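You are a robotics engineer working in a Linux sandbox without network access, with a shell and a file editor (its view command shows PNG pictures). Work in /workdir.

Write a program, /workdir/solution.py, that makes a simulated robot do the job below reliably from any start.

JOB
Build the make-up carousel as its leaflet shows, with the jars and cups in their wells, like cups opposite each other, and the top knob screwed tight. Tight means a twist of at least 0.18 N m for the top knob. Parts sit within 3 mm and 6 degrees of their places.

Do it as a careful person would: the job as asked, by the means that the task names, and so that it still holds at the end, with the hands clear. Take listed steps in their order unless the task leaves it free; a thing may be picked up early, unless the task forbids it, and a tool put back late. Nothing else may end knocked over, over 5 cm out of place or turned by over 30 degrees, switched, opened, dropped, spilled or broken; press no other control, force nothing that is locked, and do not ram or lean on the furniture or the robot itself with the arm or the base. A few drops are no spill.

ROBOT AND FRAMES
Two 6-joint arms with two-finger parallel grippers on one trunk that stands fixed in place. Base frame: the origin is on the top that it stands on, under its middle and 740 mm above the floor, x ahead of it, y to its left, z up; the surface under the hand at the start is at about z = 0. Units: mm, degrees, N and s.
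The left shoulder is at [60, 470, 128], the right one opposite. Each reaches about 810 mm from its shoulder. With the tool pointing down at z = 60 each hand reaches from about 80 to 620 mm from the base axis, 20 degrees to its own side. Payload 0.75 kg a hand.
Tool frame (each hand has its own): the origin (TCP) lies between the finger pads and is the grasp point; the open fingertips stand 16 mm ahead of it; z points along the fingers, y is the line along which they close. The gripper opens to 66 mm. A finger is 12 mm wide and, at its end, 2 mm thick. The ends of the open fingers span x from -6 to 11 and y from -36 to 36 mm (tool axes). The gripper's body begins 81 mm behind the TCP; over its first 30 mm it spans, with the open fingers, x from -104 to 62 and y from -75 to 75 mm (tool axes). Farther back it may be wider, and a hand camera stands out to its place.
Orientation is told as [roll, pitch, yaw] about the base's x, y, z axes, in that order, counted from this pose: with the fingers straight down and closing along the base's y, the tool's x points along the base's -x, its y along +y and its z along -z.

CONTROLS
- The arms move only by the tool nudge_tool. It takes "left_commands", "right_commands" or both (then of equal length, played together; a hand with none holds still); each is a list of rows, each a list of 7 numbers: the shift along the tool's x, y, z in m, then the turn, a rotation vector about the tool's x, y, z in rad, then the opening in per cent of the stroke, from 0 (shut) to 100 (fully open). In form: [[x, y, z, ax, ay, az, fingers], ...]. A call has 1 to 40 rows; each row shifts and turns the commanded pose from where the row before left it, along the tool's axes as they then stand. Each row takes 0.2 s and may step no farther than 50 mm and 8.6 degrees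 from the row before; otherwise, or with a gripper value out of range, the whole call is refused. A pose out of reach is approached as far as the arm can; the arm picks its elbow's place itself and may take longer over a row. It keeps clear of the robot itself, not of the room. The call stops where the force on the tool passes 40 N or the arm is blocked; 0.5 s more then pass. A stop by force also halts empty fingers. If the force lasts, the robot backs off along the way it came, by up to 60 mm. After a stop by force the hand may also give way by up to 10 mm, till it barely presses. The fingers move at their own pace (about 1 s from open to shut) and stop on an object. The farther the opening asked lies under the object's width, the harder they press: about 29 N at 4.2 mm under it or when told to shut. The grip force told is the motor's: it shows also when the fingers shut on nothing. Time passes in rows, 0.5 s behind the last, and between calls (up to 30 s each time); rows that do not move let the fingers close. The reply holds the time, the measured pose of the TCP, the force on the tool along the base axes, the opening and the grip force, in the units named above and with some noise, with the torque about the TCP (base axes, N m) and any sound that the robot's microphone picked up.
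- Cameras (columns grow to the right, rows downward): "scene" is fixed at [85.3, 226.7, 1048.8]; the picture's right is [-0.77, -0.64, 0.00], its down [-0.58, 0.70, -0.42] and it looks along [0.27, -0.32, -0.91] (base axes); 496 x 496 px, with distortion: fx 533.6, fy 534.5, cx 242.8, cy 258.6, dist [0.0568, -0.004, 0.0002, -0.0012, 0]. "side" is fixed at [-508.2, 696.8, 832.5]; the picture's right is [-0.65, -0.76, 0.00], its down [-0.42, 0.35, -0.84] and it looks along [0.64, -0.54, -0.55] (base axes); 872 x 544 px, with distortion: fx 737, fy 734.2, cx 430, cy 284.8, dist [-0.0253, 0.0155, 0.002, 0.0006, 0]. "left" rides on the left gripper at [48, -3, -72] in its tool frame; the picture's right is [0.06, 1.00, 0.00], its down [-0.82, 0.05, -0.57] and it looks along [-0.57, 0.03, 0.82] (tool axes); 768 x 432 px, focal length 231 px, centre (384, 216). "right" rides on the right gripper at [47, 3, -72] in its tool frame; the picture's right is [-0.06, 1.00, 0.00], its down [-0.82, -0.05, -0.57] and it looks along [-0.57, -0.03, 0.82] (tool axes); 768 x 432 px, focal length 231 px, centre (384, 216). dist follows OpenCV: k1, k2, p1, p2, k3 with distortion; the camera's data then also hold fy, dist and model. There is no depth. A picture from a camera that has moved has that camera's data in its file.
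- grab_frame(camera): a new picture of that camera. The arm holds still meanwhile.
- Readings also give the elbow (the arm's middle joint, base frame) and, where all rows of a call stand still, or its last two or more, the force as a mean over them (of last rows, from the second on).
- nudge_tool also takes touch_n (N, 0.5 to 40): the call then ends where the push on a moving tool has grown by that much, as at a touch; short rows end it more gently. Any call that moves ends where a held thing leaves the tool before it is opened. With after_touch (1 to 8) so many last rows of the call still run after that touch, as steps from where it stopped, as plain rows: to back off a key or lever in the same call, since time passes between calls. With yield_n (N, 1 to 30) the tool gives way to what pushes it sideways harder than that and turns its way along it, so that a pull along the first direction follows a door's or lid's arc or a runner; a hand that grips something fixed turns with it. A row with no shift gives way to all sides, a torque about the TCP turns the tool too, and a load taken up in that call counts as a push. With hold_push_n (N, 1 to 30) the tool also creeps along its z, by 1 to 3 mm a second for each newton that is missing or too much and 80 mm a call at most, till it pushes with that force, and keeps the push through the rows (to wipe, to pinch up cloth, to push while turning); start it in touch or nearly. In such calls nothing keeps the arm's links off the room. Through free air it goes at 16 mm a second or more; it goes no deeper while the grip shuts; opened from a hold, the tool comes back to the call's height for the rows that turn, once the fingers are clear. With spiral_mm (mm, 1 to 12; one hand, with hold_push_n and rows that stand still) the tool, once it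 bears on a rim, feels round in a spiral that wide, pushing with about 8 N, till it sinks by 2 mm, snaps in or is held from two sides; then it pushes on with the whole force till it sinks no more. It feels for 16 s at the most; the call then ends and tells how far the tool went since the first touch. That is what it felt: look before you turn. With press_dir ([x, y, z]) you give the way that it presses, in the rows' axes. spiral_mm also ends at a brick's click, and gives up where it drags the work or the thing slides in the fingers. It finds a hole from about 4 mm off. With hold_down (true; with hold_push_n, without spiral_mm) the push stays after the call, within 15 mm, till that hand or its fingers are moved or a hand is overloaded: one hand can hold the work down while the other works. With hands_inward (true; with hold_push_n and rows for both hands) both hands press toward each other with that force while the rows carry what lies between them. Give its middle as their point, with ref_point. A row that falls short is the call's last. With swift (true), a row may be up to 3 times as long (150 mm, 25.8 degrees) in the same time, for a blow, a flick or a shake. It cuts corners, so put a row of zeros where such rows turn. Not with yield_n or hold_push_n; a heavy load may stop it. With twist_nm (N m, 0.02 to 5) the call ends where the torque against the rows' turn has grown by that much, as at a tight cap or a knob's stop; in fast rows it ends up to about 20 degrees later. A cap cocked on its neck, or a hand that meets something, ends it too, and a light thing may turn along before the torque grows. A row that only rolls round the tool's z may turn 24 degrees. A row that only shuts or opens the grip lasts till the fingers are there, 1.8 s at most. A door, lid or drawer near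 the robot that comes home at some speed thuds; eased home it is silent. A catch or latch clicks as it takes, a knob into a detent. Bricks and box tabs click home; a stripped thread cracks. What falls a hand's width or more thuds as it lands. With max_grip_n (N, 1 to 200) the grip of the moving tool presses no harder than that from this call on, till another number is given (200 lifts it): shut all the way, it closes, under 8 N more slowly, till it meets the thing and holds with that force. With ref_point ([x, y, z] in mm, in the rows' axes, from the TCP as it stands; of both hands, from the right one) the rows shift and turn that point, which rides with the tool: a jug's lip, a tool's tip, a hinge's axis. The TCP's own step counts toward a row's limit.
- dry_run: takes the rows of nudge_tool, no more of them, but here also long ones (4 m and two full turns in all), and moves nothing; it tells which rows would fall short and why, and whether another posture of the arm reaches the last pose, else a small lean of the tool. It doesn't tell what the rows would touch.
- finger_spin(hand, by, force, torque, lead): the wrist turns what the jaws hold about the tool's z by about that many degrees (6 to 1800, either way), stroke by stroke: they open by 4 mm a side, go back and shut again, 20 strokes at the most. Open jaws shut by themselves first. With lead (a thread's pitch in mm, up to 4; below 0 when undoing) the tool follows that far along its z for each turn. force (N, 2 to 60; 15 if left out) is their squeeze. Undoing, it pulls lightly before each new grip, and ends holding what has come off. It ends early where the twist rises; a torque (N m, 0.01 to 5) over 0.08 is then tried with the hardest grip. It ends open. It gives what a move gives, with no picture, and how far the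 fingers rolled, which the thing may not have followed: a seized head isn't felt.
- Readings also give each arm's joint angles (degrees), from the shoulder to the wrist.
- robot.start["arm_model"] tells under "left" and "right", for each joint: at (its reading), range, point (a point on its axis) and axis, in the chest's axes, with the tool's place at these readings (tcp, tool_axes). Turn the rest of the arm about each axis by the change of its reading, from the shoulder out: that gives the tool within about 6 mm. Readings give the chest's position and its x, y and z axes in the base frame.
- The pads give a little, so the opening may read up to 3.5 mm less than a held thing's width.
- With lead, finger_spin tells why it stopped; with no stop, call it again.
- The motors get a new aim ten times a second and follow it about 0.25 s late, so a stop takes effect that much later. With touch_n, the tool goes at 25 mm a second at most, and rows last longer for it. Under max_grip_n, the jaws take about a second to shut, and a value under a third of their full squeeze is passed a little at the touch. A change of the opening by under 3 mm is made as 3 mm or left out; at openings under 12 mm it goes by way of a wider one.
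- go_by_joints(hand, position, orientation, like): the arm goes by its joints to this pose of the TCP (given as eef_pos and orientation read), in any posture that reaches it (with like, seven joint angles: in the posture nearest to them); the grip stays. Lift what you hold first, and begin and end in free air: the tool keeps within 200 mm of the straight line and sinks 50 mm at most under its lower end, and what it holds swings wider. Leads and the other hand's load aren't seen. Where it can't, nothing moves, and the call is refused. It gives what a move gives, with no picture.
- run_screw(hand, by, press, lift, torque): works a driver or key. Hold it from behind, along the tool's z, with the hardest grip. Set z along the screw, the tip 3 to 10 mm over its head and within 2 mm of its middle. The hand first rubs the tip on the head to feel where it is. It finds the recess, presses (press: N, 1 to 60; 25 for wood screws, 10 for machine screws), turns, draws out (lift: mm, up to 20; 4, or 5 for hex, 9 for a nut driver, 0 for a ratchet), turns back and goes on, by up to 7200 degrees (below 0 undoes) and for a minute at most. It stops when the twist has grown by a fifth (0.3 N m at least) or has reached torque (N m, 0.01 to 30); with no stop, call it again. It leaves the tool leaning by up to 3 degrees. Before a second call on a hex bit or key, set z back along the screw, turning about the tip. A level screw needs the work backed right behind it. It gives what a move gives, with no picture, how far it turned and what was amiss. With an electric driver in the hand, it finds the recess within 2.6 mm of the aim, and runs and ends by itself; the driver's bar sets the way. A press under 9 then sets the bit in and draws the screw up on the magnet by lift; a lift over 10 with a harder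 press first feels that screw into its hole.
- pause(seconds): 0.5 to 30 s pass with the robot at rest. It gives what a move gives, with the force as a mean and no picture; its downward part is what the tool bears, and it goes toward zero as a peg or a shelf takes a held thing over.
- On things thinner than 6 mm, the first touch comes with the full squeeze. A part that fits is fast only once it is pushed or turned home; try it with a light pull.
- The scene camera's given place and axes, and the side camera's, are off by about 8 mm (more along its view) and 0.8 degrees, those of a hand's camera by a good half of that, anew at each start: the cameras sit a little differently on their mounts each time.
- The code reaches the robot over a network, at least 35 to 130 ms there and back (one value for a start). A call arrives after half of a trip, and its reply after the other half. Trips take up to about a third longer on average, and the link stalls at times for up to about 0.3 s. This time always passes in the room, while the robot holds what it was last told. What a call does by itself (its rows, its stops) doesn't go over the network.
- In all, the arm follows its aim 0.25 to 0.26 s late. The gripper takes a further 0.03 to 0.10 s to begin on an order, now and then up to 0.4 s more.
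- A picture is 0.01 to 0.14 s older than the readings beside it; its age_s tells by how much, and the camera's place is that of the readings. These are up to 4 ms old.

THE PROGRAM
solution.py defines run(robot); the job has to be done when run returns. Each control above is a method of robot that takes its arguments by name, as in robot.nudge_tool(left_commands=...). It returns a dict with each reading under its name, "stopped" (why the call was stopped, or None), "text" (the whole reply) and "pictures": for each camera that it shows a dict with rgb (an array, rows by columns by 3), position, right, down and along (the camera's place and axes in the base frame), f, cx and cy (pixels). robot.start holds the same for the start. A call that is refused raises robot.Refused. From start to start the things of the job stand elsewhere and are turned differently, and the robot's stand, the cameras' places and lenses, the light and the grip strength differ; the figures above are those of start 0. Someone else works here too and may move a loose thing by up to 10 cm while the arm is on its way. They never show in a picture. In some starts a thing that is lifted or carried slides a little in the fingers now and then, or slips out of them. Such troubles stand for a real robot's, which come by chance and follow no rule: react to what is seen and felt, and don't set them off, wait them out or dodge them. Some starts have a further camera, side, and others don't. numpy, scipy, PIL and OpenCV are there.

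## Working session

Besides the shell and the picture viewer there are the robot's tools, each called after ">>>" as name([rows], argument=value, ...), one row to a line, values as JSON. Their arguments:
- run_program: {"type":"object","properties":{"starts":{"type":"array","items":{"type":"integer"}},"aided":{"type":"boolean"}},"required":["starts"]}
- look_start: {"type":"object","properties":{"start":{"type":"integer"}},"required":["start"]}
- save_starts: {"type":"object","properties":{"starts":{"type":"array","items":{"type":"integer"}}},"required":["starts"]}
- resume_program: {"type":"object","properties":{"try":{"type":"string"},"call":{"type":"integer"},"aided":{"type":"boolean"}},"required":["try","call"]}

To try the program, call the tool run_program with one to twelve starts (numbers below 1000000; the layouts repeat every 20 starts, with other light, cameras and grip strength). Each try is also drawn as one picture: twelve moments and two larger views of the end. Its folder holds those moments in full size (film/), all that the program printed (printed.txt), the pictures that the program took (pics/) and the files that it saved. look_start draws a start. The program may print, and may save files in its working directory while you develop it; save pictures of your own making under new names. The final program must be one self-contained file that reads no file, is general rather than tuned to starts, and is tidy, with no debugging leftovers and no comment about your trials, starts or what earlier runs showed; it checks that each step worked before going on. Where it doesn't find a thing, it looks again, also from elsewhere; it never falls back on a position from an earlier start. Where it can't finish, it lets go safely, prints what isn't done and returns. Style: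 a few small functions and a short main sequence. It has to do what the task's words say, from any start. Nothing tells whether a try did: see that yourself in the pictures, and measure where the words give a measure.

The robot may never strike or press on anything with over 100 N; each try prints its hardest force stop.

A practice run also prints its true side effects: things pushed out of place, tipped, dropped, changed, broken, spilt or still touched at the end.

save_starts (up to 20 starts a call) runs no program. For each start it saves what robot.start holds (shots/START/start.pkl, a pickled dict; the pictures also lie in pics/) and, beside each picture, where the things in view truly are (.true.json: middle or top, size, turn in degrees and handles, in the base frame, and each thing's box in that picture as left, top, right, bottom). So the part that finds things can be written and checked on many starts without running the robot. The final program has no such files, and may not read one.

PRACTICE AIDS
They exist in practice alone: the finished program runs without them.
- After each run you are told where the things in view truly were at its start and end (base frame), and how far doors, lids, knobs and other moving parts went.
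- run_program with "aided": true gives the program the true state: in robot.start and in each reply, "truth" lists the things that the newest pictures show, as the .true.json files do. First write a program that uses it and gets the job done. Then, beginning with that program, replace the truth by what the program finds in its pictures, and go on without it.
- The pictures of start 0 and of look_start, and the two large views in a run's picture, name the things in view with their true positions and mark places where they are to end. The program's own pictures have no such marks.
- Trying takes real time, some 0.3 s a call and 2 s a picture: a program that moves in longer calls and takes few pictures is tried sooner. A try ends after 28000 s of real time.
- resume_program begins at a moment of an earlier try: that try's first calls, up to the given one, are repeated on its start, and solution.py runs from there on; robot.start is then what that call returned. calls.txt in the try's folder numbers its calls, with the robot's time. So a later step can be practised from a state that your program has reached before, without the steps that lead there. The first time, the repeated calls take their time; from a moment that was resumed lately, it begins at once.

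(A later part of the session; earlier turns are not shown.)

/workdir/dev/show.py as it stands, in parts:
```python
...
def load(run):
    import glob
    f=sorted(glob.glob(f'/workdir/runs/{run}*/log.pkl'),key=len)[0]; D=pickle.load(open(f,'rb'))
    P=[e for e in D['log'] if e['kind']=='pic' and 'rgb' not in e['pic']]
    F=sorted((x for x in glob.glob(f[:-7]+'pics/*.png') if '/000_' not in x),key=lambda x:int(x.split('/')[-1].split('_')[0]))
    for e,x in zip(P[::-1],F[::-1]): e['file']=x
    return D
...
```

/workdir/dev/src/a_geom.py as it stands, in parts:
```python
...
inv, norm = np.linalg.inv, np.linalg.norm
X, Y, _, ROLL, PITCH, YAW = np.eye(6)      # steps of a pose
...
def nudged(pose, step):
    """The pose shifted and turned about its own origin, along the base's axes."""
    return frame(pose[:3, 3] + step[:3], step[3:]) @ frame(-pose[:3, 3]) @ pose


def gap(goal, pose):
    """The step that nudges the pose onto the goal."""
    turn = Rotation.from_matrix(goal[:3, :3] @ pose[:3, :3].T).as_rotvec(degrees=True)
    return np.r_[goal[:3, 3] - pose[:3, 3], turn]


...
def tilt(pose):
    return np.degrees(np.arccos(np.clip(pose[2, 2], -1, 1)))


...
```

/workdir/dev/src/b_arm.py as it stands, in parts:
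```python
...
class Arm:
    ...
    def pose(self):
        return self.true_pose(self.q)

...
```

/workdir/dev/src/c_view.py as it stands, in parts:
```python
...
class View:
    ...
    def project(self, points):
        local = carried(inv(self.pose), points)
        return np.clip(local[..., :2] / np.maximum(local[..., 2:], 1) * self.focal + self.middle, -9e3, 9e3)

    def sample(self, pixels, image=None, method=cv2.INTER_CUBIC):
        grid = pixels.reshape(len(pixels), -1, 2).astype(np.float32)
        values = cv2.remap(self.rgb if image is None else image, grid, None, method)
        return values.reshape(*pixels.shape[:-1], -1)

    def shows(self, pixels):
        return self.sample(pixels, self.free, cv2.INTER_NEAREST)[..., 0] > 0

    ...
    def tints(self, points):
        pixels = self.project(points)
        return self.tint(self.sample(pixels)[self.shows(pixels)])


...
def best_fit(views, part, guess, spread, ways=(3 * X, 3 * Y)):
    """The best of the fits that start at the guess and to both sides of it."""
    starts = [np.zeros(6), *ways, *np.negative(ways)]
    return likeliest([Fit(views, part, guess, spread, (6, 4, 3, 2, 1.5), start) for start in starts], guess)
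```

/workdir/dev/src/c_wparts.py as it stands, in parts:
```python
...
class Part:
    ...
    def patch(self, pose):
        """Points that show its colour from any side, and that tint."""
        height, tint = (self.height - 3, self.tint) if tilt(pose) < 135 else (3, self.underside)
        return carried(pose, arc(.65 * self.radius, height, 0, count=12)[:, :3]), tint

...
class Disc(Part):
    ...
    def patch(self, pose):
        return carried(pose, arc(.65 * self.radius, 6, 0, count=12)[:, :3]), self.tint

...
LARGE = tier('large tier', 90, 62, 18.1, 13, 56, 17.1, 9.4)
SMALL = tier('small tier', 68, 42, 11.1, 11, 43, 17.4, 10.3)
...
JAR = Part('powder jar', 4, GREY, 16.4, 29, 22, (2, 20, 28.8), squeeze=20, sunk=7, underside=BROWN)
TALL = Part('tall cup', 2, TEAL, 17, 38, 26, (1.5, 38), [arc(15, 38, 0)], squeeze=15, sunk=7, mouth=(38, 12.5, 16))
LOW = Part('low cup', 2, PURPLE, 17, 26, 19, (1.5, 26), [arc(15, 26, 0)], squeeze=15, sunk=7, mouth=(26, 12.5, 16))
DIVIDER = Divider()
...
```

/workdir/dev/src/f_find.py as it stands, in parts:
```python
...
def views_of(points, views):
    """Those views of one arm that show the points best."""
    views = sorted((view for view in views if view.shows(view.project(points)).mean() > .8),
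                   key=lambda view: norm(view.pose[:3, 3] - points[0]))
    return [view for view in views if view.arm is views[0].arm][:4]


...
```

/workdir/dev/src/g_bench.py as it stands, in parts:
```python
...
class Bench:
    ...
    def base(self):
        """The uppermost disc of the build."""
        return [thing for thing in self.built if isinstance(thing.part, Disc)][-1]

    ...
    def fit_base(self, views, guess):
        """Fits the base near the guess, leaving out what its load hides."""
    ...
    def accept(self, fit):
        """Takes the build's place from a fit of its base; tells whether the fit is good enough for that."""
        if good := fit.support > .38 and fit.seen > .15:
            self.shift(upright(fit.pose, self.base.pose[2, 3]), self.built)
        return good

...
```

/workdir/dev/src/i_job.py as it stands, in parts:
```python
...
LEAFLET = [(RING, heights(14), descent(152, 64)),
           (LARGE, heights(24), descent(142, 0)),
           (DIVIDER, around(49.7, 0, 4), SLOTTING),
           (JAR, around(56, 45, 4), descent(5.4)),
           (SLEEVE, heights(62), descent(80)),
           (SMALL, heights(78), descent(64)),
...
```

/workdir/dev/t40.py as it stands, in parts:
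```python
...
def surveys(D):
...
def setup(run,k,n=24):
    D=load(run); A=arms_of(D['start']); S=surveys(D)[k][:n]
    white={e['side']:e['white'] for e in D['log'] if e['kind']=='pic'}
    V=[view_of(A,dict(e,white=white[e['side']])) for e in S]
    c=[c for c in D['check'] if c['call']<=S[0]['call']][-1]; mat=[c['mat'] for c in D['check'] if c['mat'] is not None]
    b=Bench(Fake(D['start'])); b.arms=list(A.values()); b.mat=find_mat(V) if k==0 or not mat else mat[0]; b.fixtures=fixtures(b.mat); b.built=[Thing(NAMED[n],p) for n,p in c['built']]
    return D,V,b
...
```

```bash
cd /workdir/dev; cat seq.py; cat show.py; ls ../runs/043_start146/pics | wc -l; grep -n "grab" ../runs/043_start146/calls.txt | awk '{print $1,$2,$3,$4,$5,$6}' | tr '\n' ';' | cut -c1-6000
```

```text
"""seq.py run t0 t1 [cols]: the hand pictures between two times, cropped"""
import sys,glob,os,re,cv2,numpy as np
run,t0,t1=sys.argv[1],float(sys.argv[2]),float(sys.argv[3]); cols=int(sys.argv[4]) if len(sys.argv)>4 else 5
d=f'/workdir/runs/{run}/'
G=[(int(l.split()[0]),float(l.split()[1])) for l in open(d+'calls.txt') if 'grab_frame' in l]
P=sorted([p for p in glob.glob(d+'pics/*.png') if not os.path.basename(p).startswith('000')],key=lambda p:int(os.path.basename(p).split('_')[0]))
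assert len(P)==len(G),(len(P),len(G))
ims=[]
for (c,t),p in zip(G,P):
    if t0<=t<=t1:
        im=cv2.imread(p)[40:400,164:604]; im=cv2.resize(im,(1600//cols,int(1600/cols*360/440)),interpolation=cv2.INTER_AREA)
        cv2.putText(im,f'#{c} {t:.0f}s {os.path.basename(p)[:-4]}',(3,14),0,.45,(0,255,255),1); ims.append(im)
while len(ims)%cols: ims.append(0*ims[0])
cv2.imwrite('/tmp/m.png',np.vstack([np.hstack(ims[i:i+cols]) for i in range(0,len(ims),cols)])); print(len(ims))
import pickle,numpy as np,cv2
def load(run):
    import glob
    f=sorted(glob.glob(f'/workdir/runs/{run}*/log.pkl'),key=len)[0]; D=pickle.load(open(f,'rb'))
    P=[e for e in D['log'] if e['kind']=='pic' and 'rgb' not in e['pic']]
    F=sorted((x for x in glob.glob(f[:-7]+'pics/*.png') if '/000_' not in x),key=lambda x:int(x.split('/')[-1].split('_')[0]))
    for e,x in zip(P[::-1],F[::-1]): e['file']=x
    return D
def pics(run,tag=None): return [e for e in load(run)['log'] if e['kind']=='pic' and (tag is None or e['tag']==tag)]
def grid(ims,cols=2,out='/tmp/m.png',labels=None):
    h=max(i.shape[0] for i in ims);w=max(i.shape[1] for i in ims)
    W=np.zeros((h*((len(ims)+cols-1)//cols),w*cols,3),np.uint8)
    for j,i in enumerate(ims):
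        i=np.ascontiguousarray(i)
        if i.ndim==2: i=np.dstack([i]*3)
        if labels: cv2.putText(i,str(labels[j]),(3,14),0,.5,(255,255,0),1,cv2.LINE_AA)
        W[(j//cols)*h:(j//cols)*h+i.shape[0],(j%cols)*w:(j%cols)*w+i.shape[1]]=i
    cv2.imwrite(out,W[:,:,::-1])
def zoom(im,c,half,s):
    hx,hy=(half,half) if np.isscalar(half) else half
    M=np.array([[s,0,-(c[0]-hx)*s],[0,s,-(c[1]-hy)*s]],float)
    return cv2.warpAffine(im,M,(int(2*hx*s),int(2*hy*s)),flags=cv2.INTER_CUBIC)
def scatter(sets,size=(330,300),lim=None,title=''):
    im=np.full((size[1],size[0],3),255,np.uint8); A=np.vstack([s for s in sets if len(s)])
    lo,hi=(A.min(0),A.max(0)) if lim is None else map(np.array,lim); f=lambda p:(int(10+(p[0]-lo[0])/(hi[0]-lo[0]+1e-9)*(size[0]-20)),int(size[1]-10-(p[1]-lo[1])/(hi[1]-lo[1]+1e-9)*(size[1]-20)))
    cv2.line(im,f((0,lo[1])),f((0,hi[1])),(180,180,180)); cv2.line(im,f((lo[0],0)),f((hi[0],0)),(180,180,180))
    for s,c in zip(sets,[(255,0,0),(0,140,0),(0,0,255),(200,0,200),(0,0,0)]):
        for p in s: cv2.circle(im,f(p),2,c,-1)
    cv2.putText(im,f'{title} x[{lo[0]:.2f},{hi[0]:.2f}] y[{lo[1]:.2f},{hi[1]:.2f}]',(3,14),0,.42,(0,0,0),1,cv2.LINE_AA); return im
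748
14:14 18.5 s grab_frame  ;16:16 21.3 s grab_frame  ;18:18 24.0 s grab_frame  ;20:20 26.8 s grab_frame  ;22:22 29.4 s grab_frame  ;24:24 32.6 s grab_frame  ;26:26 35.0 s grab_frame  ;33:33 43.5 s grab_frame  ;35:35 46.3 s grab_frame  ;37:37 48.9 s grab_frame  ;39:39 51.8 s grab_frame  ;41:41 54.2 s grab_frame  ;43:43 57.4 s grab_frame  ;45:45 59.9 s grab_frame  ;52:52 88.4 s grab_frame  ;54:54 92.4 s grab_frame  ;56:56 97.5 s grab_frame  ;58:58 102.3 s grab_frame  ;60:60 106.7 s grab_frame  ;62:62 111.4 s grab_frame  ;69:69 135.6 s grab_frame  ;71:71 140.2 s grab_frame  ;73:73 144.5 s grab_frame  ;75:75 148.9 s grab_frame  ;77:77 153.4 s grab_frame  ;79:79 158.4 s grab_frame  ;87:87 205.8 s grab_frame  ;89:89 208.6 s grab_frame  ;91:91 211.2 s grab_frame  ;93:93 214.1 s grab_frame  ;95:95 216.5 s grab_frame  ;97:97 219.7 s grab_frame  ;99:99 222.1 s grab_frame  ;106:106 234.0 s grab_frame  ;108:108 236.8 s grab_frame  ;110:110 239.4 s grab_frame  ;112:112 242.3 s grab_frame  ;114:114 244.7 s grab_frame  ;116:116 247.9 s grab_frame  ;118:118 250.3 s grab_frame  ;125:125 264.0 s grab_frame  ;128:128 267.8 s grab_frame  ;135:135 281.2 s grab_frame  ;140:140 289.1 s grab_frame  ;144:144 299.0 s grab_frame  ;147:147 302.5 s grab_frame  ;155:155 320.9 s grab_frame  ;166:166 344.6 s grab_frame  ;168:168 348.1 s grab_frame  ;172:172 353.4 s grab_frame  ;176:176 359.9 s grab_frame  ;179:179 363.5 s grab_frame  ;186:186 376.5 s grab_frame  ;194:194 396.0 s grab_frame  ;196:196 399.4 s grab_frame  ;203:203 414.1 s grab_frame  ;206:206 417.7 s grab_frame  ;213:213 435.9 s grab_frame  ;221:221 450.4 s grab_frame  ;223:223 453.9 s grab_frame  ;227:227 462.5 s grab_frame  ;230:230 466.2 s grab_frame  ;237:237 483.3 s grab_frame  ;247:247 503.6 s grab_frame  ;251:251 522.0 s grab_frame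  ;254:254 537.8 s grab_frame  ;264:264 560.4 s grab_frame  ;266:266 563.2 s grab_frame  ;268:268 565.8 s grab_frame  ;270:270 568.6 s grab_frame  ;272:272 571.0 s grab_frame  ;274:274 574.3 s grab_frame  ;276:276 576.9 s grab_frame  ;283:283 585.4 s grab_frame  ;285:285 588.2 s grab_frame  ;287:287 590.8 s grab_frame  ;289:289 593.7 s grab_frame  ;291:291 596.1 s grab_frame  ;293:293 599.3 s grab_frame  ;295:295 601.8 s grab_frame  ;299:299 640.5 s grab_frame  ;308:308 656.8 s grab_frame  ;310:310 659.6 s grab_frame  ;312:312 662.2 s grab_frame  ;314:314 665.0 s grab_frame  ;316:316 667.4 s grab_frame  ;318:318 670.7 s grab_frame  ;320:320 673.1 s grab_frame  ;327:327 683.9 s grab_frame  ;329:329 686.8 s grab_frame  ;331:331 689.4 s grab_frame  ;333:333 692.2 s grab_frame  ;335:335 694.7 s grab_frame  ;337:337 697.9 s grab_frame  ;339:339 700.4 s grab_frame  ;343:343 740.9 s grab_frame  ;346:346 744.7 s grab_frame  ;354:354 766.0 s grab_frame  ;362:362 781.9 s grab_frame  ;369:369 795.9 s grab_frame  ;377:377 811.3 s grab_frame  ;387:387 831.0 s grab_frame  ;393:393 842.1 s grab_frame  ;406:406 877.5 s grab_frame  ;411:411 885.7 s grab_frame  ;418:418 900.0 s grab_frame  ;420:420 902.9 s grab_frame  ;422:422 905.5 s grab_frame  ;424:424 908.3 s grab_frame  ;426:426 910.7 s grab_frame  ;428:428 913.9 s grab_frame  ;430:430 916.4 s grab_frame  ;437:437 927.0 s grab_frame  ;439:439 929.8 s grab_frame  ;441:441 932.5 s grab_frame  ;443:443 935.3 s grab_frame  ;445:445 937.7 s grab_frame  ;447:447 940.9 s grab_frame  ;449:449 943.3 s grab_frame  ;456:456 983.9 s grab_frame  ;458:458 986.8 s grab_frame  ;460:460 989.4 s grab_frame  ;462:462 992.2 s grab_frame  ;464:464 994.6 s grab_frame  ;466:466 997.9 s grab_frame  ;468:468 1000.3 s grab_frame  ;475:475 1008.7 s grab_frame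  ;477:477 1011.5 s grab_frame  ;479:479 1014.2 s grab_frame  ;481:481 1017.0 s grab_frame  ;483:483 1019.4 s grab_frame  ;485:485 1022.6 s grab_frame  ;487:487 1025.1 s grab_frame  ;494:494 1064.5 s grab_frame  ;496:496 1067.4 s grab_frame  ;498:498 1070.0 s grab_frame  ;500:500 1072.8 s grab_frame  ;502:502 1075.2 s grab_frame  ;504:504 1078.5 s grab_frame  ;506:506 1080.9 s grab_frame  ;513:513 1092.7 s grab_frame  ;515:515 1095.5 s grab_frame  ;517:517 1098.2 s grab_frame  ;519:519 1101.0 s grab_frame  ;521:521 1103.4 s grab_frame  ;523:523 1106.6 s grab_frame  ;525:525 1109.0 s grab_frame  ;532:532 1151.3 s grab_frame  ;535:535 1155.2 s grab_frame  ;542:542 1169.2 s grab_frame  ;552:552 1188.0 s grab_frame  ;554:554 1191.5 s grab_frame  ;558:558 1200.4 s grab_frame  ;566:566 1219.4 s grab_frame  ;573:573 1233.6 s grab_frame  ;576:576 1237.2 s grab_frame  ;583:583 1251.5 s grab_frame  ;592:592 1269.3 s grab_frame  ;606:606 1297.4 s grab_frame  ;608:608 1300.9 s grab_frame  ;610:610 1306.5 s grab_frame  ;619:619 1323.1 s grab_frame  ;621:621 1326.0 s grab_frame  ;623:623 1328.6 s grab_frame  ;625:625 1331.4 s grab_frame  ;627:627 1333.9 s grab_frame  ;629:629 1337.1 s grab_frame  ;631:631 1339.5 s grab_frame  ;638:638 1348.0 s grab_frame  ;640:640 1350.8 s grab_frame  ;642:642 1353.4 s grab_frame  ;644:644 1356.3 s grab_frame  ;646:646 1358.8 s grab_frame  ;648:648 1362.0 s grab_frame  ;650:650 1364.4 s grab_frame  ;654:654 1404.2 s grab_frame  ;657:657 1407.6 s grab_frame  ;665:665 1429.1 s grab_frame  ;673:673 1444.1 s grab_frame  ;682:682 1462.0 s grab_frame  ;684:684 1465.1 s grab_frame  ;686:686 1470.2 s grab_frame  ;691:691 1489.1 s grab_frame  ;694:694 1492.7 s grab_frame  ;702:702 1514.2 s grab_frame  ;707:707 1522.7 s grab_frame  ;716:716 1540.9 s grab_frame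  ;718:718 1544.4 s grab_frame  ;720:720 1549.5 s grab_frame  ;725:725 1568.8 s grab_frame  ;728:728 1572.5 s grab_frame  ;736:736 1594.0 s grab_frame  ;747:747 1616.4 s grab_frame  ;749:749 1619.5 s grab_frame  ;751:751 1624.6 s grab_frame  ;756:756 1643.4 s grab_frame  ;759:759 1646.8 s grab_frame  ;767:767 1667.8 s grab_frame  ;772:772 1676.6 s grab_frame  ;777:777 1685.2 s grab_frame  ;785:785 1700.3 s grab_frame  ;793:793 1715.4 s grab_frame  ;801:801 1730.2 s grab_frame  ;811:811 1754.2 s grab_frame  ;816:816 1762.6 s grab_frame  ;823:823 1774.6 s grab_frame  ;825:825 1777.4 s grab_frame 
```

View /workdir/runs/043_start146/film.png

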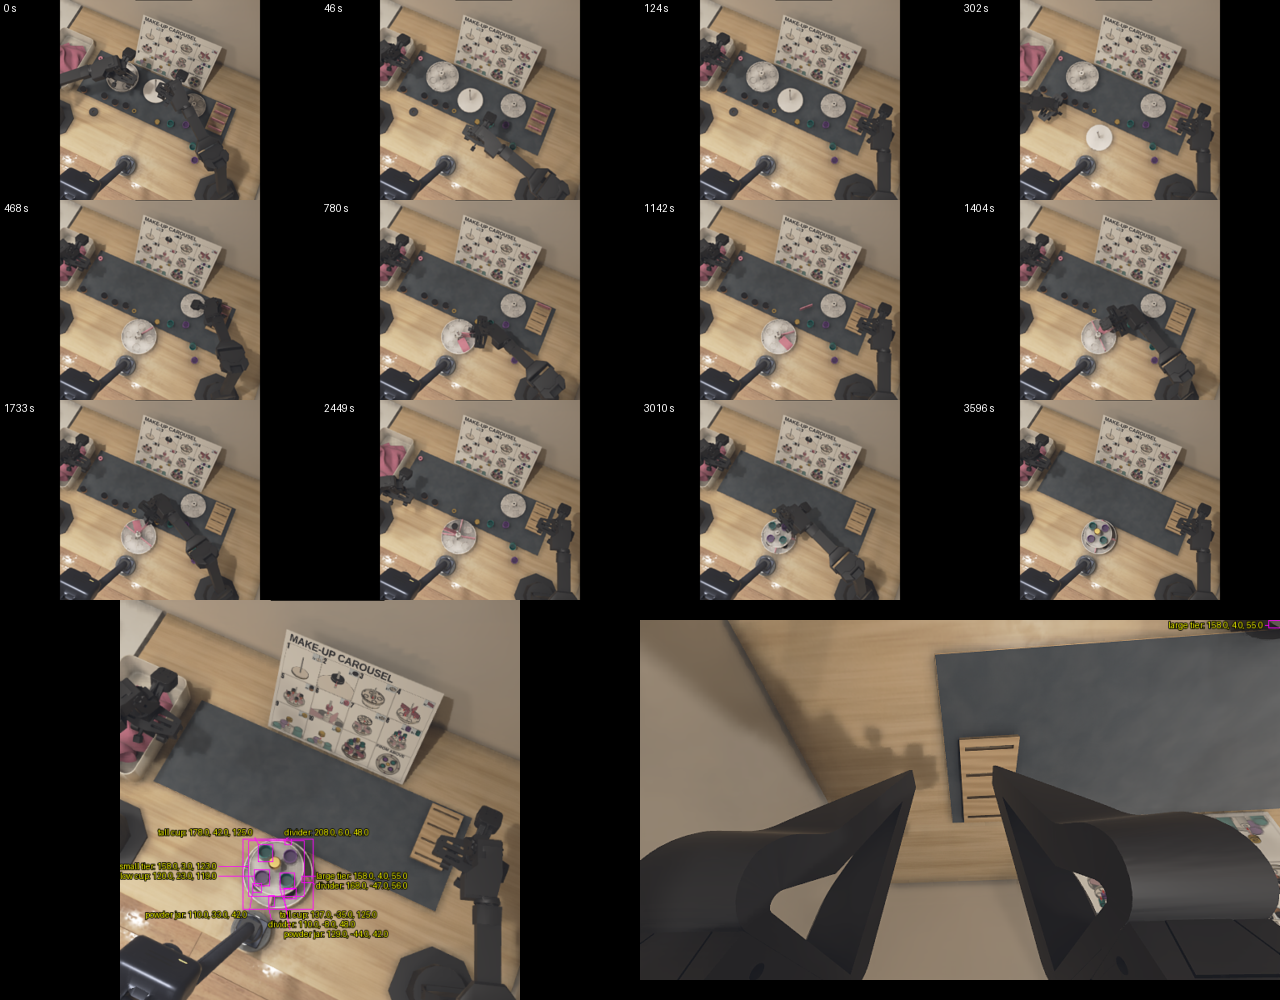

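```bash
cd /workdir/dev; cat > t60.py <<'E'
"""seat tests on logged mid-build surveys"""
import sys,glob,os
from t40 import *
rows=[]
for f in sorted(glob.glob('/workdir/runs/0*/log.pkl')):
    run=f.split('/')[-2]
    if not any(run.startswith(a) for a in sys.argv[2:]): continue
    D=load(run); SS=surveys(D); seen=set()
    for k,S in enumerate(SS):
        if k==0 or len(S)<14: continue
        c=[c for c in D['check'] if c['call']<=S[0]['call']][-1]
        if len(c['built'])<4 or c['call'] in seen: continue
        seen.add(c['call'])
        _,V,b=setup(run,k,99); t=time.time()
        # the base as it was at the next checkpoint is no good (turns); try both diagonals
        p=b.base.pose; best_=None
        fits=[]
        for turn in range(-40,41,16):
            g=nudged(p,turn*YAW); near=views_of(b.base.part.patch(g)[0],V)
            if near: fits.append(b.fit_base(near,g))
        fit=max(fits,key=lambda f:f.support); b.accept(fit)
        out=[]
        for part,seats,_ in LEAFLET:
            if part in {LARGE:(DIVIDER,JAR),SMALL:(TALL,LOW)}[b.base.part]:
                for seat in seats:
                    g=b.base.pose@seat; patch,tint=part.patch(g); W=views_of(patch,V)
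                    if not W: out.append('%s unseen'%part.name[:3]); continue
                    dt=norm(np.median(np.vstack([v.tints(patch) for v in W]),0)-tint)
                    r=best_fit(W,part,g,[2,2,1.5,3,3,4]); m=gap(r.pose,g)
                    lum=np.median(np.concatenate([v.sample(v.project(patch))[v.shows(v.project(patch))].mean(1) for v in W]))
                    out.append('%s %d s%.2f t%.2f L%3d m%.1f/%.1f/%.0f'%(part.name[:3],len(W),r.support,dt,lum,norm(m[:2]),m[2],tilt(r.pose)))
        print(run,k,'built',len(b.built),'base %.2f'%fit.support,'|',' | '.join(out),flush=True)
E
(timeout 500 python3 t60.py x 037 042 > /tmp/a.txt 2>&1 &) ; timeout 500 python3 t60.py x 041 > /tmp/b.txt 2>&1; sleep 5; cat /tmp/a.txt /tmp/b.txt
```

```text
037_start113 3 built 19 base 0.39 | tal 2 s0.89 t0.02 L 54 m6.0/-1.3/1 | tal 1 s0.69 t0.12 L 34 m6.0/-1.1/2 | low 2 s0.80 t0.07 L 56 m0.7/-1.2/1 | low 1 s0.51 t0.07 L 60 m3.3/-1.0/4
037_start115 2 built 19 base 0.34 | tal 2 s0.32 t0.39 L 89 m3.1/-0.8/1 | tal 1 s0.52 t0.84 L 61 m4.9/-1.1/5 | low 2 s0.88 t0.05 L 48 m2.8/0.1/1 | low 1 s0.42 t0.44 L 79 m2.1/-0.6/2
037_start119 1 built 10 base 0.83 | div 3 s0.78 t0.09 L 99 m1.0/0.6/1 | div 1 s0.79 t0.13 L 91 m0.5/-0.2/4 | div 2 s0.80 t0.18 L101 m1.1/0.2/1 | div 2 s0.77 t0.15 L105 m1.0/0.2/2 | pow 2 s0.84 t0.13 L 36 m1.3/-0.9/0 | pow 2 s0.85 t0.13 L 37 m1.2/-0.6/1 | pow 2 s0.93 t0.07 L 60 m0.7/-1.2/0 | pow 2 s0.58 t0.05 L141 m2.5/-1.6/8
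037_start119 2 built 18 base 0.80 | tal 1 s0.69 t0.14 L 34 m3.2/-1.2/2 | tal 2 s0.90 t0.08 L 39 m3.5/-1.1/1 | low 1 s0.84 t0.18 L 34 m2.6/-0.8/1 | low 2 s0.86 t0.05 L 46 m3.5/-0.7/0
037_start119 3 built 19 base 0.28 | tal 1 s0.26 t0.26 L 42 m2.3/-0.8/3 | tal 2 s0.30 t0.25 L 63 m2.7/-0.6/2 | low 1 s0.88 t0.16 L 41 m4.2/-1.0/1 | low 2 s0.22 t0.40 L 73 m2.5/-0.3/2
037_start123 2 built 18 base 0.90 | tal 1 s0.71 t0.12 L 54 m1.2/-0.2/3 | tal 2 s0.88 t0.02 L 43 m3.9/-0.1/1 | low 1 s0.66 t0.07 L 46 m2.3/-0.2/1 | low 2 s0.85 t0.07 L 67 m4.0/-0.3/2
042_start127 1 built 8 base 0.84 | div 3 s0.85 t0.07 L 96 m1.3/0.3/1 | div 2 s0.88 t0.06 L116 m1.8/0.7/2 | div 2 s0.76 t0.08 L120 m0.8/0.7/1 | div 1 s0.76 t0.04 L 87 m1.0/0.4/2 | pow 2 s0.55 t0.05 L197 m3.7/-0.1/6 | pow 2 s0.56 t0.07 L164 m2.7/0.1/3 | pow 2 s0.58 t0.10 L105 m4.5/-1.1/8 | pow 2 s0.96 t0.05 L 37 m1.6/-1.2/0
042_start130 1 built 12 base 0.92 | div 1 s0.74 t0.31 L 93 m2.4/0.0/4 | div 2 s0.74 t0.12 L107 m2.7/-1.1/1 | div 2 s0.83 t0.13 L 84 m1.4/0.1/3 | div 2 s0.47 t0.03 L135 m0.7/-1.0/3 | pow 1 s0.72 t0.07 L 37 m2.9/-0.3/2 | pow 2 s0.83 t0.05 L 52 m3.3/-0.2/2 | pow 2 s0.94 t0.05 L 55 m2.3/-0.6/3 | pow 2 s0.89 t0.08 L 40 m2.9/-1.1/0
042_start135 2 built 8 base 0.80 | div 2 s0.88 t0.08 L163 m1.6/-0.8/2 | div 1 s0.80 t0.13 L112 m0.9/-0.3/4 | div 3 s0.75 t0.03 L132 m0.6/0.3/1 | div 2 s0.90 t0.11 L148 m1.4/-0.4/0 | pow 2 s0.54 t0.07 L144 m4.1/-3.1/4 | pow 2 s0.81 t0.03 L 53 m1.1/-0.9/1 | pow 2 s0.51 t0.07 L169 m3.7/-0.7/6 | pow 2 s0.52 t0.04 L213 m1.6/-1.3/1
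041_start100 4 built 4 base 0.82 | div 2 s0.40 t0.36 L133 m1.0/-1.1/3 | div 3 s0.41 t0.36 L124 m0.9/0.1/2 | div 2 s0.36 t0.37 L184 m1.3/0.4/3 | div 2 s0.77 t0.07 L144 m0.8/0.4/1 | pow 3 s0.38 t0.06 L153 m4.4/2.1/5 | pow 3 s0.46 t0.05 L163 m3.5/0.4/7 | pow 2 s0.52 t0.04 L175 m1.6/-0.6/3 | pow 2 s0.52 t0.06 L123 m5.0/-1.4/6
041_start100 5 built 5 base 0.83 | div 2 s0.36 t0.36 L129 m1.9/-0.3/1 | div 3 s0.37 t0.36 L123 m1.5/-0.4/2 | div 2 s0.83 t0.12 L117 m1.1/1.0/1 | div 2 s0.80 t0.07 L136 m0.8/0.5/0 | pow 2 s0.36 t0.06 L121 m3.3/3.1/3 | pow 3 s0.46 t0.05 L141 m2.2/-2.2/6 | pow 2 s0.53 t0.04 L171 m1.6/-0.7/3 | pow 2 s0.53 t0.06 L120 m3.7/-2.3/4
041_start100 6 built 9 base 0.88 | div 2 s0.90 t0.08 L118 m1.5/0.7/1 | div 2 s0.72 t0.07 L134 m1.1/0.5/1 | div 2 s0.77 t0.07 L 95 m1.1/0.2/1 | div 2 s0.82 t0.11 L136 m0.6/-0.7/1 | pow 2 s0.60 t0.04 L169 m1.4/-1.5/3 | pow 2 s0.50 t0.05 L117 m5.0/-1.1/7 | pow 4 s0.84 t0.06 L 39 m0.5/-0.4/0 | pow 3 s0.87 t0.05 L 47 m1.8/-0.4/1
041_start100 7 built 11 base 0.89 | div 3 s0.82 t0.05 L113 m2.2/0.6/2 | div 2 s0.83 t0.11 L123 m3.0/0.7/1 | div 2 s0.77 t0.12 L111 m1.5/0.4/2 | div 2 s0.72 t0.25 L 94 m1.7/0.2/3 | pow 3 s0.84 t0.05 L 52 m2.8/-0.6/3 | pow 2 s0.93 t0.06 L 47 m4.3/0.1/1 | pow 2 s0.81 t0.05 L 41 m4.2/0.0/1 | pow 2 s0.79 t0.06 L 49 m3.5/-0.3/1
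041_start100 8 built 12 base 0.59 | div 3 s0.30 t0.35 L 97 m2.7/-1.3/2 | div 2 s0.35 t0.37 L186 m0.7/1.2/4 | div 2 s0.32 t0.38 L189 m2.4/0.3/2 | div 2 s0.26 t0.37 L127 m1.0/0.4/2 | pow 3 s0.33 t0.06 L 98 m1.6/-0.9/6 | pow 2 s0.40 t0.05 L191 m2.9/0.9/4 | pow 2 s0.24 t0.06 L163 m0.1/-0.3/1 | pow 3 s0.38 t0.04 L 80 m2.8/0.7/6
041_start100 9 built 18 base 0.86 | tal 1 s0.90 t0.05 L 46 m2.7/-0.3/1 | tal 2 s0.94 t0.10 L 47 m3.6/0.1/0 | low 2 s0.81 t0.05 L 59 m2.5/0.4/3 | low 1 s0.88 t0.06 L 41 m3.0/-1.1/1
041_start102 2 built 4 base 0.82 | div 2 s0.27 t0.36 L131 m2.7/0.4/2 | div 2 s0.79 t0.10 L109 m0.8/0.0/0 | div 2 s0.34 t0.37 L170 m0.4/0.3/1 | div 2 s0.30 t0.37 L230 m0.8/0.3/3 | pow 2 s0.55 t0.08 L111 m4.3/-1.4/6 | pow 1 s0.46 t0.06 L182 m0.6/-0.3/2 | pow 3 s0.47 t0.06 L181 m2.6/-1.1/5 | pow 2 s0.51 t0.05 L202 m1.2/-0.1/4
041_start102 3 built 7 base 0.85 | div 2 s0.67 t0.09 L157 m0.1/0.8/0 | div 2 s0.83 t0.09 L138 m0.7/0.6/1 | div 3 s0.77 t0.11 L147 m0.8/1.2/1 | div 1 s0.71 t0.12 L127 m0.4/1.3/7 | pow 2 s0.54 t0.05 L199 m4.4/1.2/5 | pow 2 s0.51 t0.05 L191 m1.8/-0.8/3 | pow 3 s0.39 t0.06 L136 m3.8/-2.3/6 | pow 1 s0.49 t0.06 L176 m3.6/1.2/3
041_start102 4 built 8 base 0.82 | div 2 s0.68 t0.10 L154 m0.8/0.5/1 | div 2 s0.78 t0.13 L127 m1.5/0.1/1 | div 2 s0.80 t0.09 L137 m1.4/0.1/1 | div 2 s0.80 t0.08 L109 m0.4/-0.3/0 | pow 3 s0.87 t0.02 L 57 m1.3/-0.7/1 | pow 2 s0.49 t0.05 L199 m1.8/0.1/2 | pow 2 s0.55 t0.08 L110 m5.4/-2.1/6 | pow 1 s0.45 t0.05 L187 m2.0/-0.2/2
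041_start102 5 built 10 base 0.83 | div 2 s0.69 t0.12 L158 m0.6/0.4/1 | div 2 s0.75 t0.09 L136 m0.1/1.0/0 | div 2 s0.84 t0.09 L140 m1.5/-0.0/1 | div 2 s0.77 t0.12 L101 m1.1/-0.0/1 | pow 2 s0.78 t0.02 L 59 m1.6/-0.1/1 | pow 2 s0.60 t0.05 L202 m2.6/0.0/2 | pow 2 s0.80 t0.01 L 40 m0.7/-0.5/1 | pow 3 s0.86 t0.03 L 52 m0.7/-1.1/1
041_start102 6 built 14 base 0.79 | tal 1 s0.79 t0.05 L 42 m0.5/-0.8/1 | tal 2 s0.94 t0.04 L 41 m1.1/-0.2/1 | low 2 s0.48 t0.49 L218 m2.7/-0.2/3 | low 1 s0.46 t0.50 L112 m2.2/-1.0/3
041_start102 7 built 16 base 0.80 | tal 1 s0.78 t0.10 L 39 m0.6/-0.6/0 | tal 2 s0.92 t0.03 L 44 m0.7/-0.4/0 | low 2 s0.45 t0.49 L208 m2.8/-0.1/3 | low 1 s0.95 t0.02 L 41 m0.5/-0.5/0
041_start107 1 built 5 base 0.84 | div 3 s0.87 t0.09 L122 m0.1/-0.3/1 | div 2 s0.51 t0.36 L119 m2.3/0.2/3 | div 2 s0.38 t0.37 L150 m1.2/-0.1/0 | div 2 s0.86 t0.06 L105 m0.9/0.6/1 | pow 3 s0.34 t0.06 L151 m0.7/0.4/4 | pow 3 s0.38 t0.07 L134 m3.2/2.2/6 | pow 2 s0.56 t0.05 L159 m3.6/0.3/4 | pow 2 s0.55 t0.05 L157 m4.5/-1.3/6
041_start107 3 built 6 base 0.85 | div 2 s0.91 t0.05 L101 m0.1/-0.3/0 | div 3 s0.90 t0.07 L121 m0.3/0.1/1 | div 2 s0.74 t0.21 L 90 m2.5/0.8/1 | div 2 s0.37 t0.36 L148 m1.0/0.0/1 | pow 2 s0.58 t0.05 L154 m4.1/-2.5/4 | pow 3 s0.44 t0.04 L115 m3.6/-1.9/8 | pow 3 s0.44 t0.06 L119 m3.5/0.2/6 | pow 2 s0.59 t0.05 L161 m3.8/-0.5/5
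041_start114 5 built 4 base 0.83 | div 2 s0.39 t0.35 L153 m2.0/0.2/2 | div 2 s0.34 t0.38 L210 m1.0/0.4/1 | div 2 s0.67 t0.09 L159 m1.5/-0.2/1 | div 1 s0.41 t0.35 L122 m0.5/-0.0/1 | pow 2 s0.55 t0.04 L192 m3.7/-1.3/5 | pow 2 s0.54 t0.04 L195 m1.0/-0.6/1 | pow 2 s0.58 t0.06 L130 m3.6/-0.3/9 | pow 2 s0.47 t0.07 L146 m3.5/-2.4/6
041_start114 7 built 5 base 0.87 | div 2 s0.41 t0.35 L111 m0.7/-0.3/1 | div 2 s0.34 t0.38 L188 m2.7/0.5/0 | div 2 s0.70 t0.09 L145 m1.4/-0.5/1 | div 1 s0.80 t0.04 L 98 m1.6/0.4/1 | pow 2 s0.56 t0.04 L186 m3.9/-0.8/6 | pow 2 s0.60 t0.04 L176 m1.4/-0.9/0 | pow 2 s0.54 t0.06 L116 m2.9/-0.9/10 | pow 2 s0.55 t0.07 L124 m4.3/-1.2/6
041_start114 10 built 6 base 0.80 | div 1 s0.76 t0.08 L 99 m0.7/0.5/1 | div 2 s0.35 t0.35 L119 m1.4/-0.4/1 | div 2 s0.85 t0.11 L136 m0.6/0.8/1 | div 2 s0.76 t0.10 L155 m1.2/-0.2/2 | pow 3 s0.44 t0.06 L135 m3.2/-2.4/6 | pow 2 s0.57 t0.04 L190 m3.6/-0.9/5 | pow 2 s0.50 t0.04 L187 m1.6/-0.6/1 | pow 2 s0.59 t0.07 L125 m4.0/-1.2/7
041_start114 12 built 8 base 0.73 | div 1 s0.75 t0.11 L 99 m0.7/0.4/1 | div 2 s0.71 t0.09 L108 m1.2/-0.7/1 | div 2 s0.86 t0.11 L120 m1.2/0.8/2 | div 2 s0.73 t0.09 L148 m0.8/0.0/2 | pow 2 s0.78 t0.08 L 41 m0.6/-0.7/2 | pow 2 s0.81 t0.06 L 49 m1.8/-0.5/4 | pow 2 s0.45 t0.04 L183 m1.2/-0.3/3 | pow 2 s0.62 t0.06 L116 m4.2/-0.4/7
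041_start117 1 built 7 base 0.85 | div 2 s0.80 t0.08 L107 m0.3/0.2/1 | div 2 s0.86 t0.07 L 97 m0.6/0.3/1 | div 2 s0.92 t0.12 L104 m0.6/0.2/0 | div 1 s0.66 t0.34 L 95 m1.3/0.9/6 | pow 2 s0.63 t0.05 L149 m4.1/0.7/6 | pow 2 s0.57 t0.05 L145 m5.5/-0.9/6 | pow 3 s0.42 t0.05 L 94 m2.1/-1.9/5 | pow 1 s0.55 t0.06 L121 m1.7/0.2/2
041_start117 2 built 13 base 0.86 | tal 1 s0.37 t0.51 L 79 m2.0/-0.6/1 | tal 2 s0.32 t0.52 L162 m2.5/1.0/3 | low 2 s0.49 t0.49 L114 m3.6/-3.1/4 | low 1 s0.59 t0.48 L 85 m3.9/-2.0/4
041_start117 3 built 16 base 0.83 | tal 1 s0.88 t0.09 L 41 m0.2/-0.4/1 | tal 2 s0.88 t0.07 L 38 m0.8/-0.3/0 | low 2 s0.82 t0.09 L 45 m0.4/-0.5/0 | low 1 s0.58 t0.49 L 96 m5.9/-1.8/6
041_start117 4 built 17 base 0.72 | tal 1 s0.87 t0.11 L 36 m0.3/-0.4/1 | tal 2 s0.92 t0.08 L 36 m0.6/-0.2/0 | low 2 s0.81 t0.08 L 42 m0.4/-0.3/1 | low 1 s0.88 t0.16 L 32 m0.7/-0.7/1
041_start119 2 built 10 base 0.72 | div 2 s0.86 t0.11 L138 m0.6/1.0/2 | div 2 s0.78 t0.07 L 81 m0.7/-0.4/1 | div 2 s0.56 t0.23 L 93 m0.6/0.5/2 | div 2 s0.85 t0.12 L 90 m0.9/-0.3/1 | pow 3 s0.87 t0.13 L 38 m0.5/-0.8/0 | pow 3 s0.79 t0.08 L 46 m0.9/-0.8/1 | pow 2 s0.57 t0.05 L116 m3.8/-2.4/8 | pow 2 s0.96 t0.06 L 61 m1.1/-0.6/1
041_start119 4 built 11 base 0.89 | div 2 s0.53 t0.22 L 93 m3.1/0.0/4 | div 2 s0.49 t0.20 L101 m3.6/0.2/3 | div 3 s0.48 t0.07 L 94 m3.7/-1.3/4 | div 1 s0.66 t0.34 L 83 m1.6/0.4/3 | pow 2 s0.95 t0.05 L 65 m6.0/-0.1/2 | pow 3 s0.83 t0.06 L 50 m5.8/-0.7/2 | pow 2 s0.85 t0.12 L 39 m7.7/-1.0/1 | pow 2 s0.83 t0.01 L 58 m6.6/-0.5/2
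```

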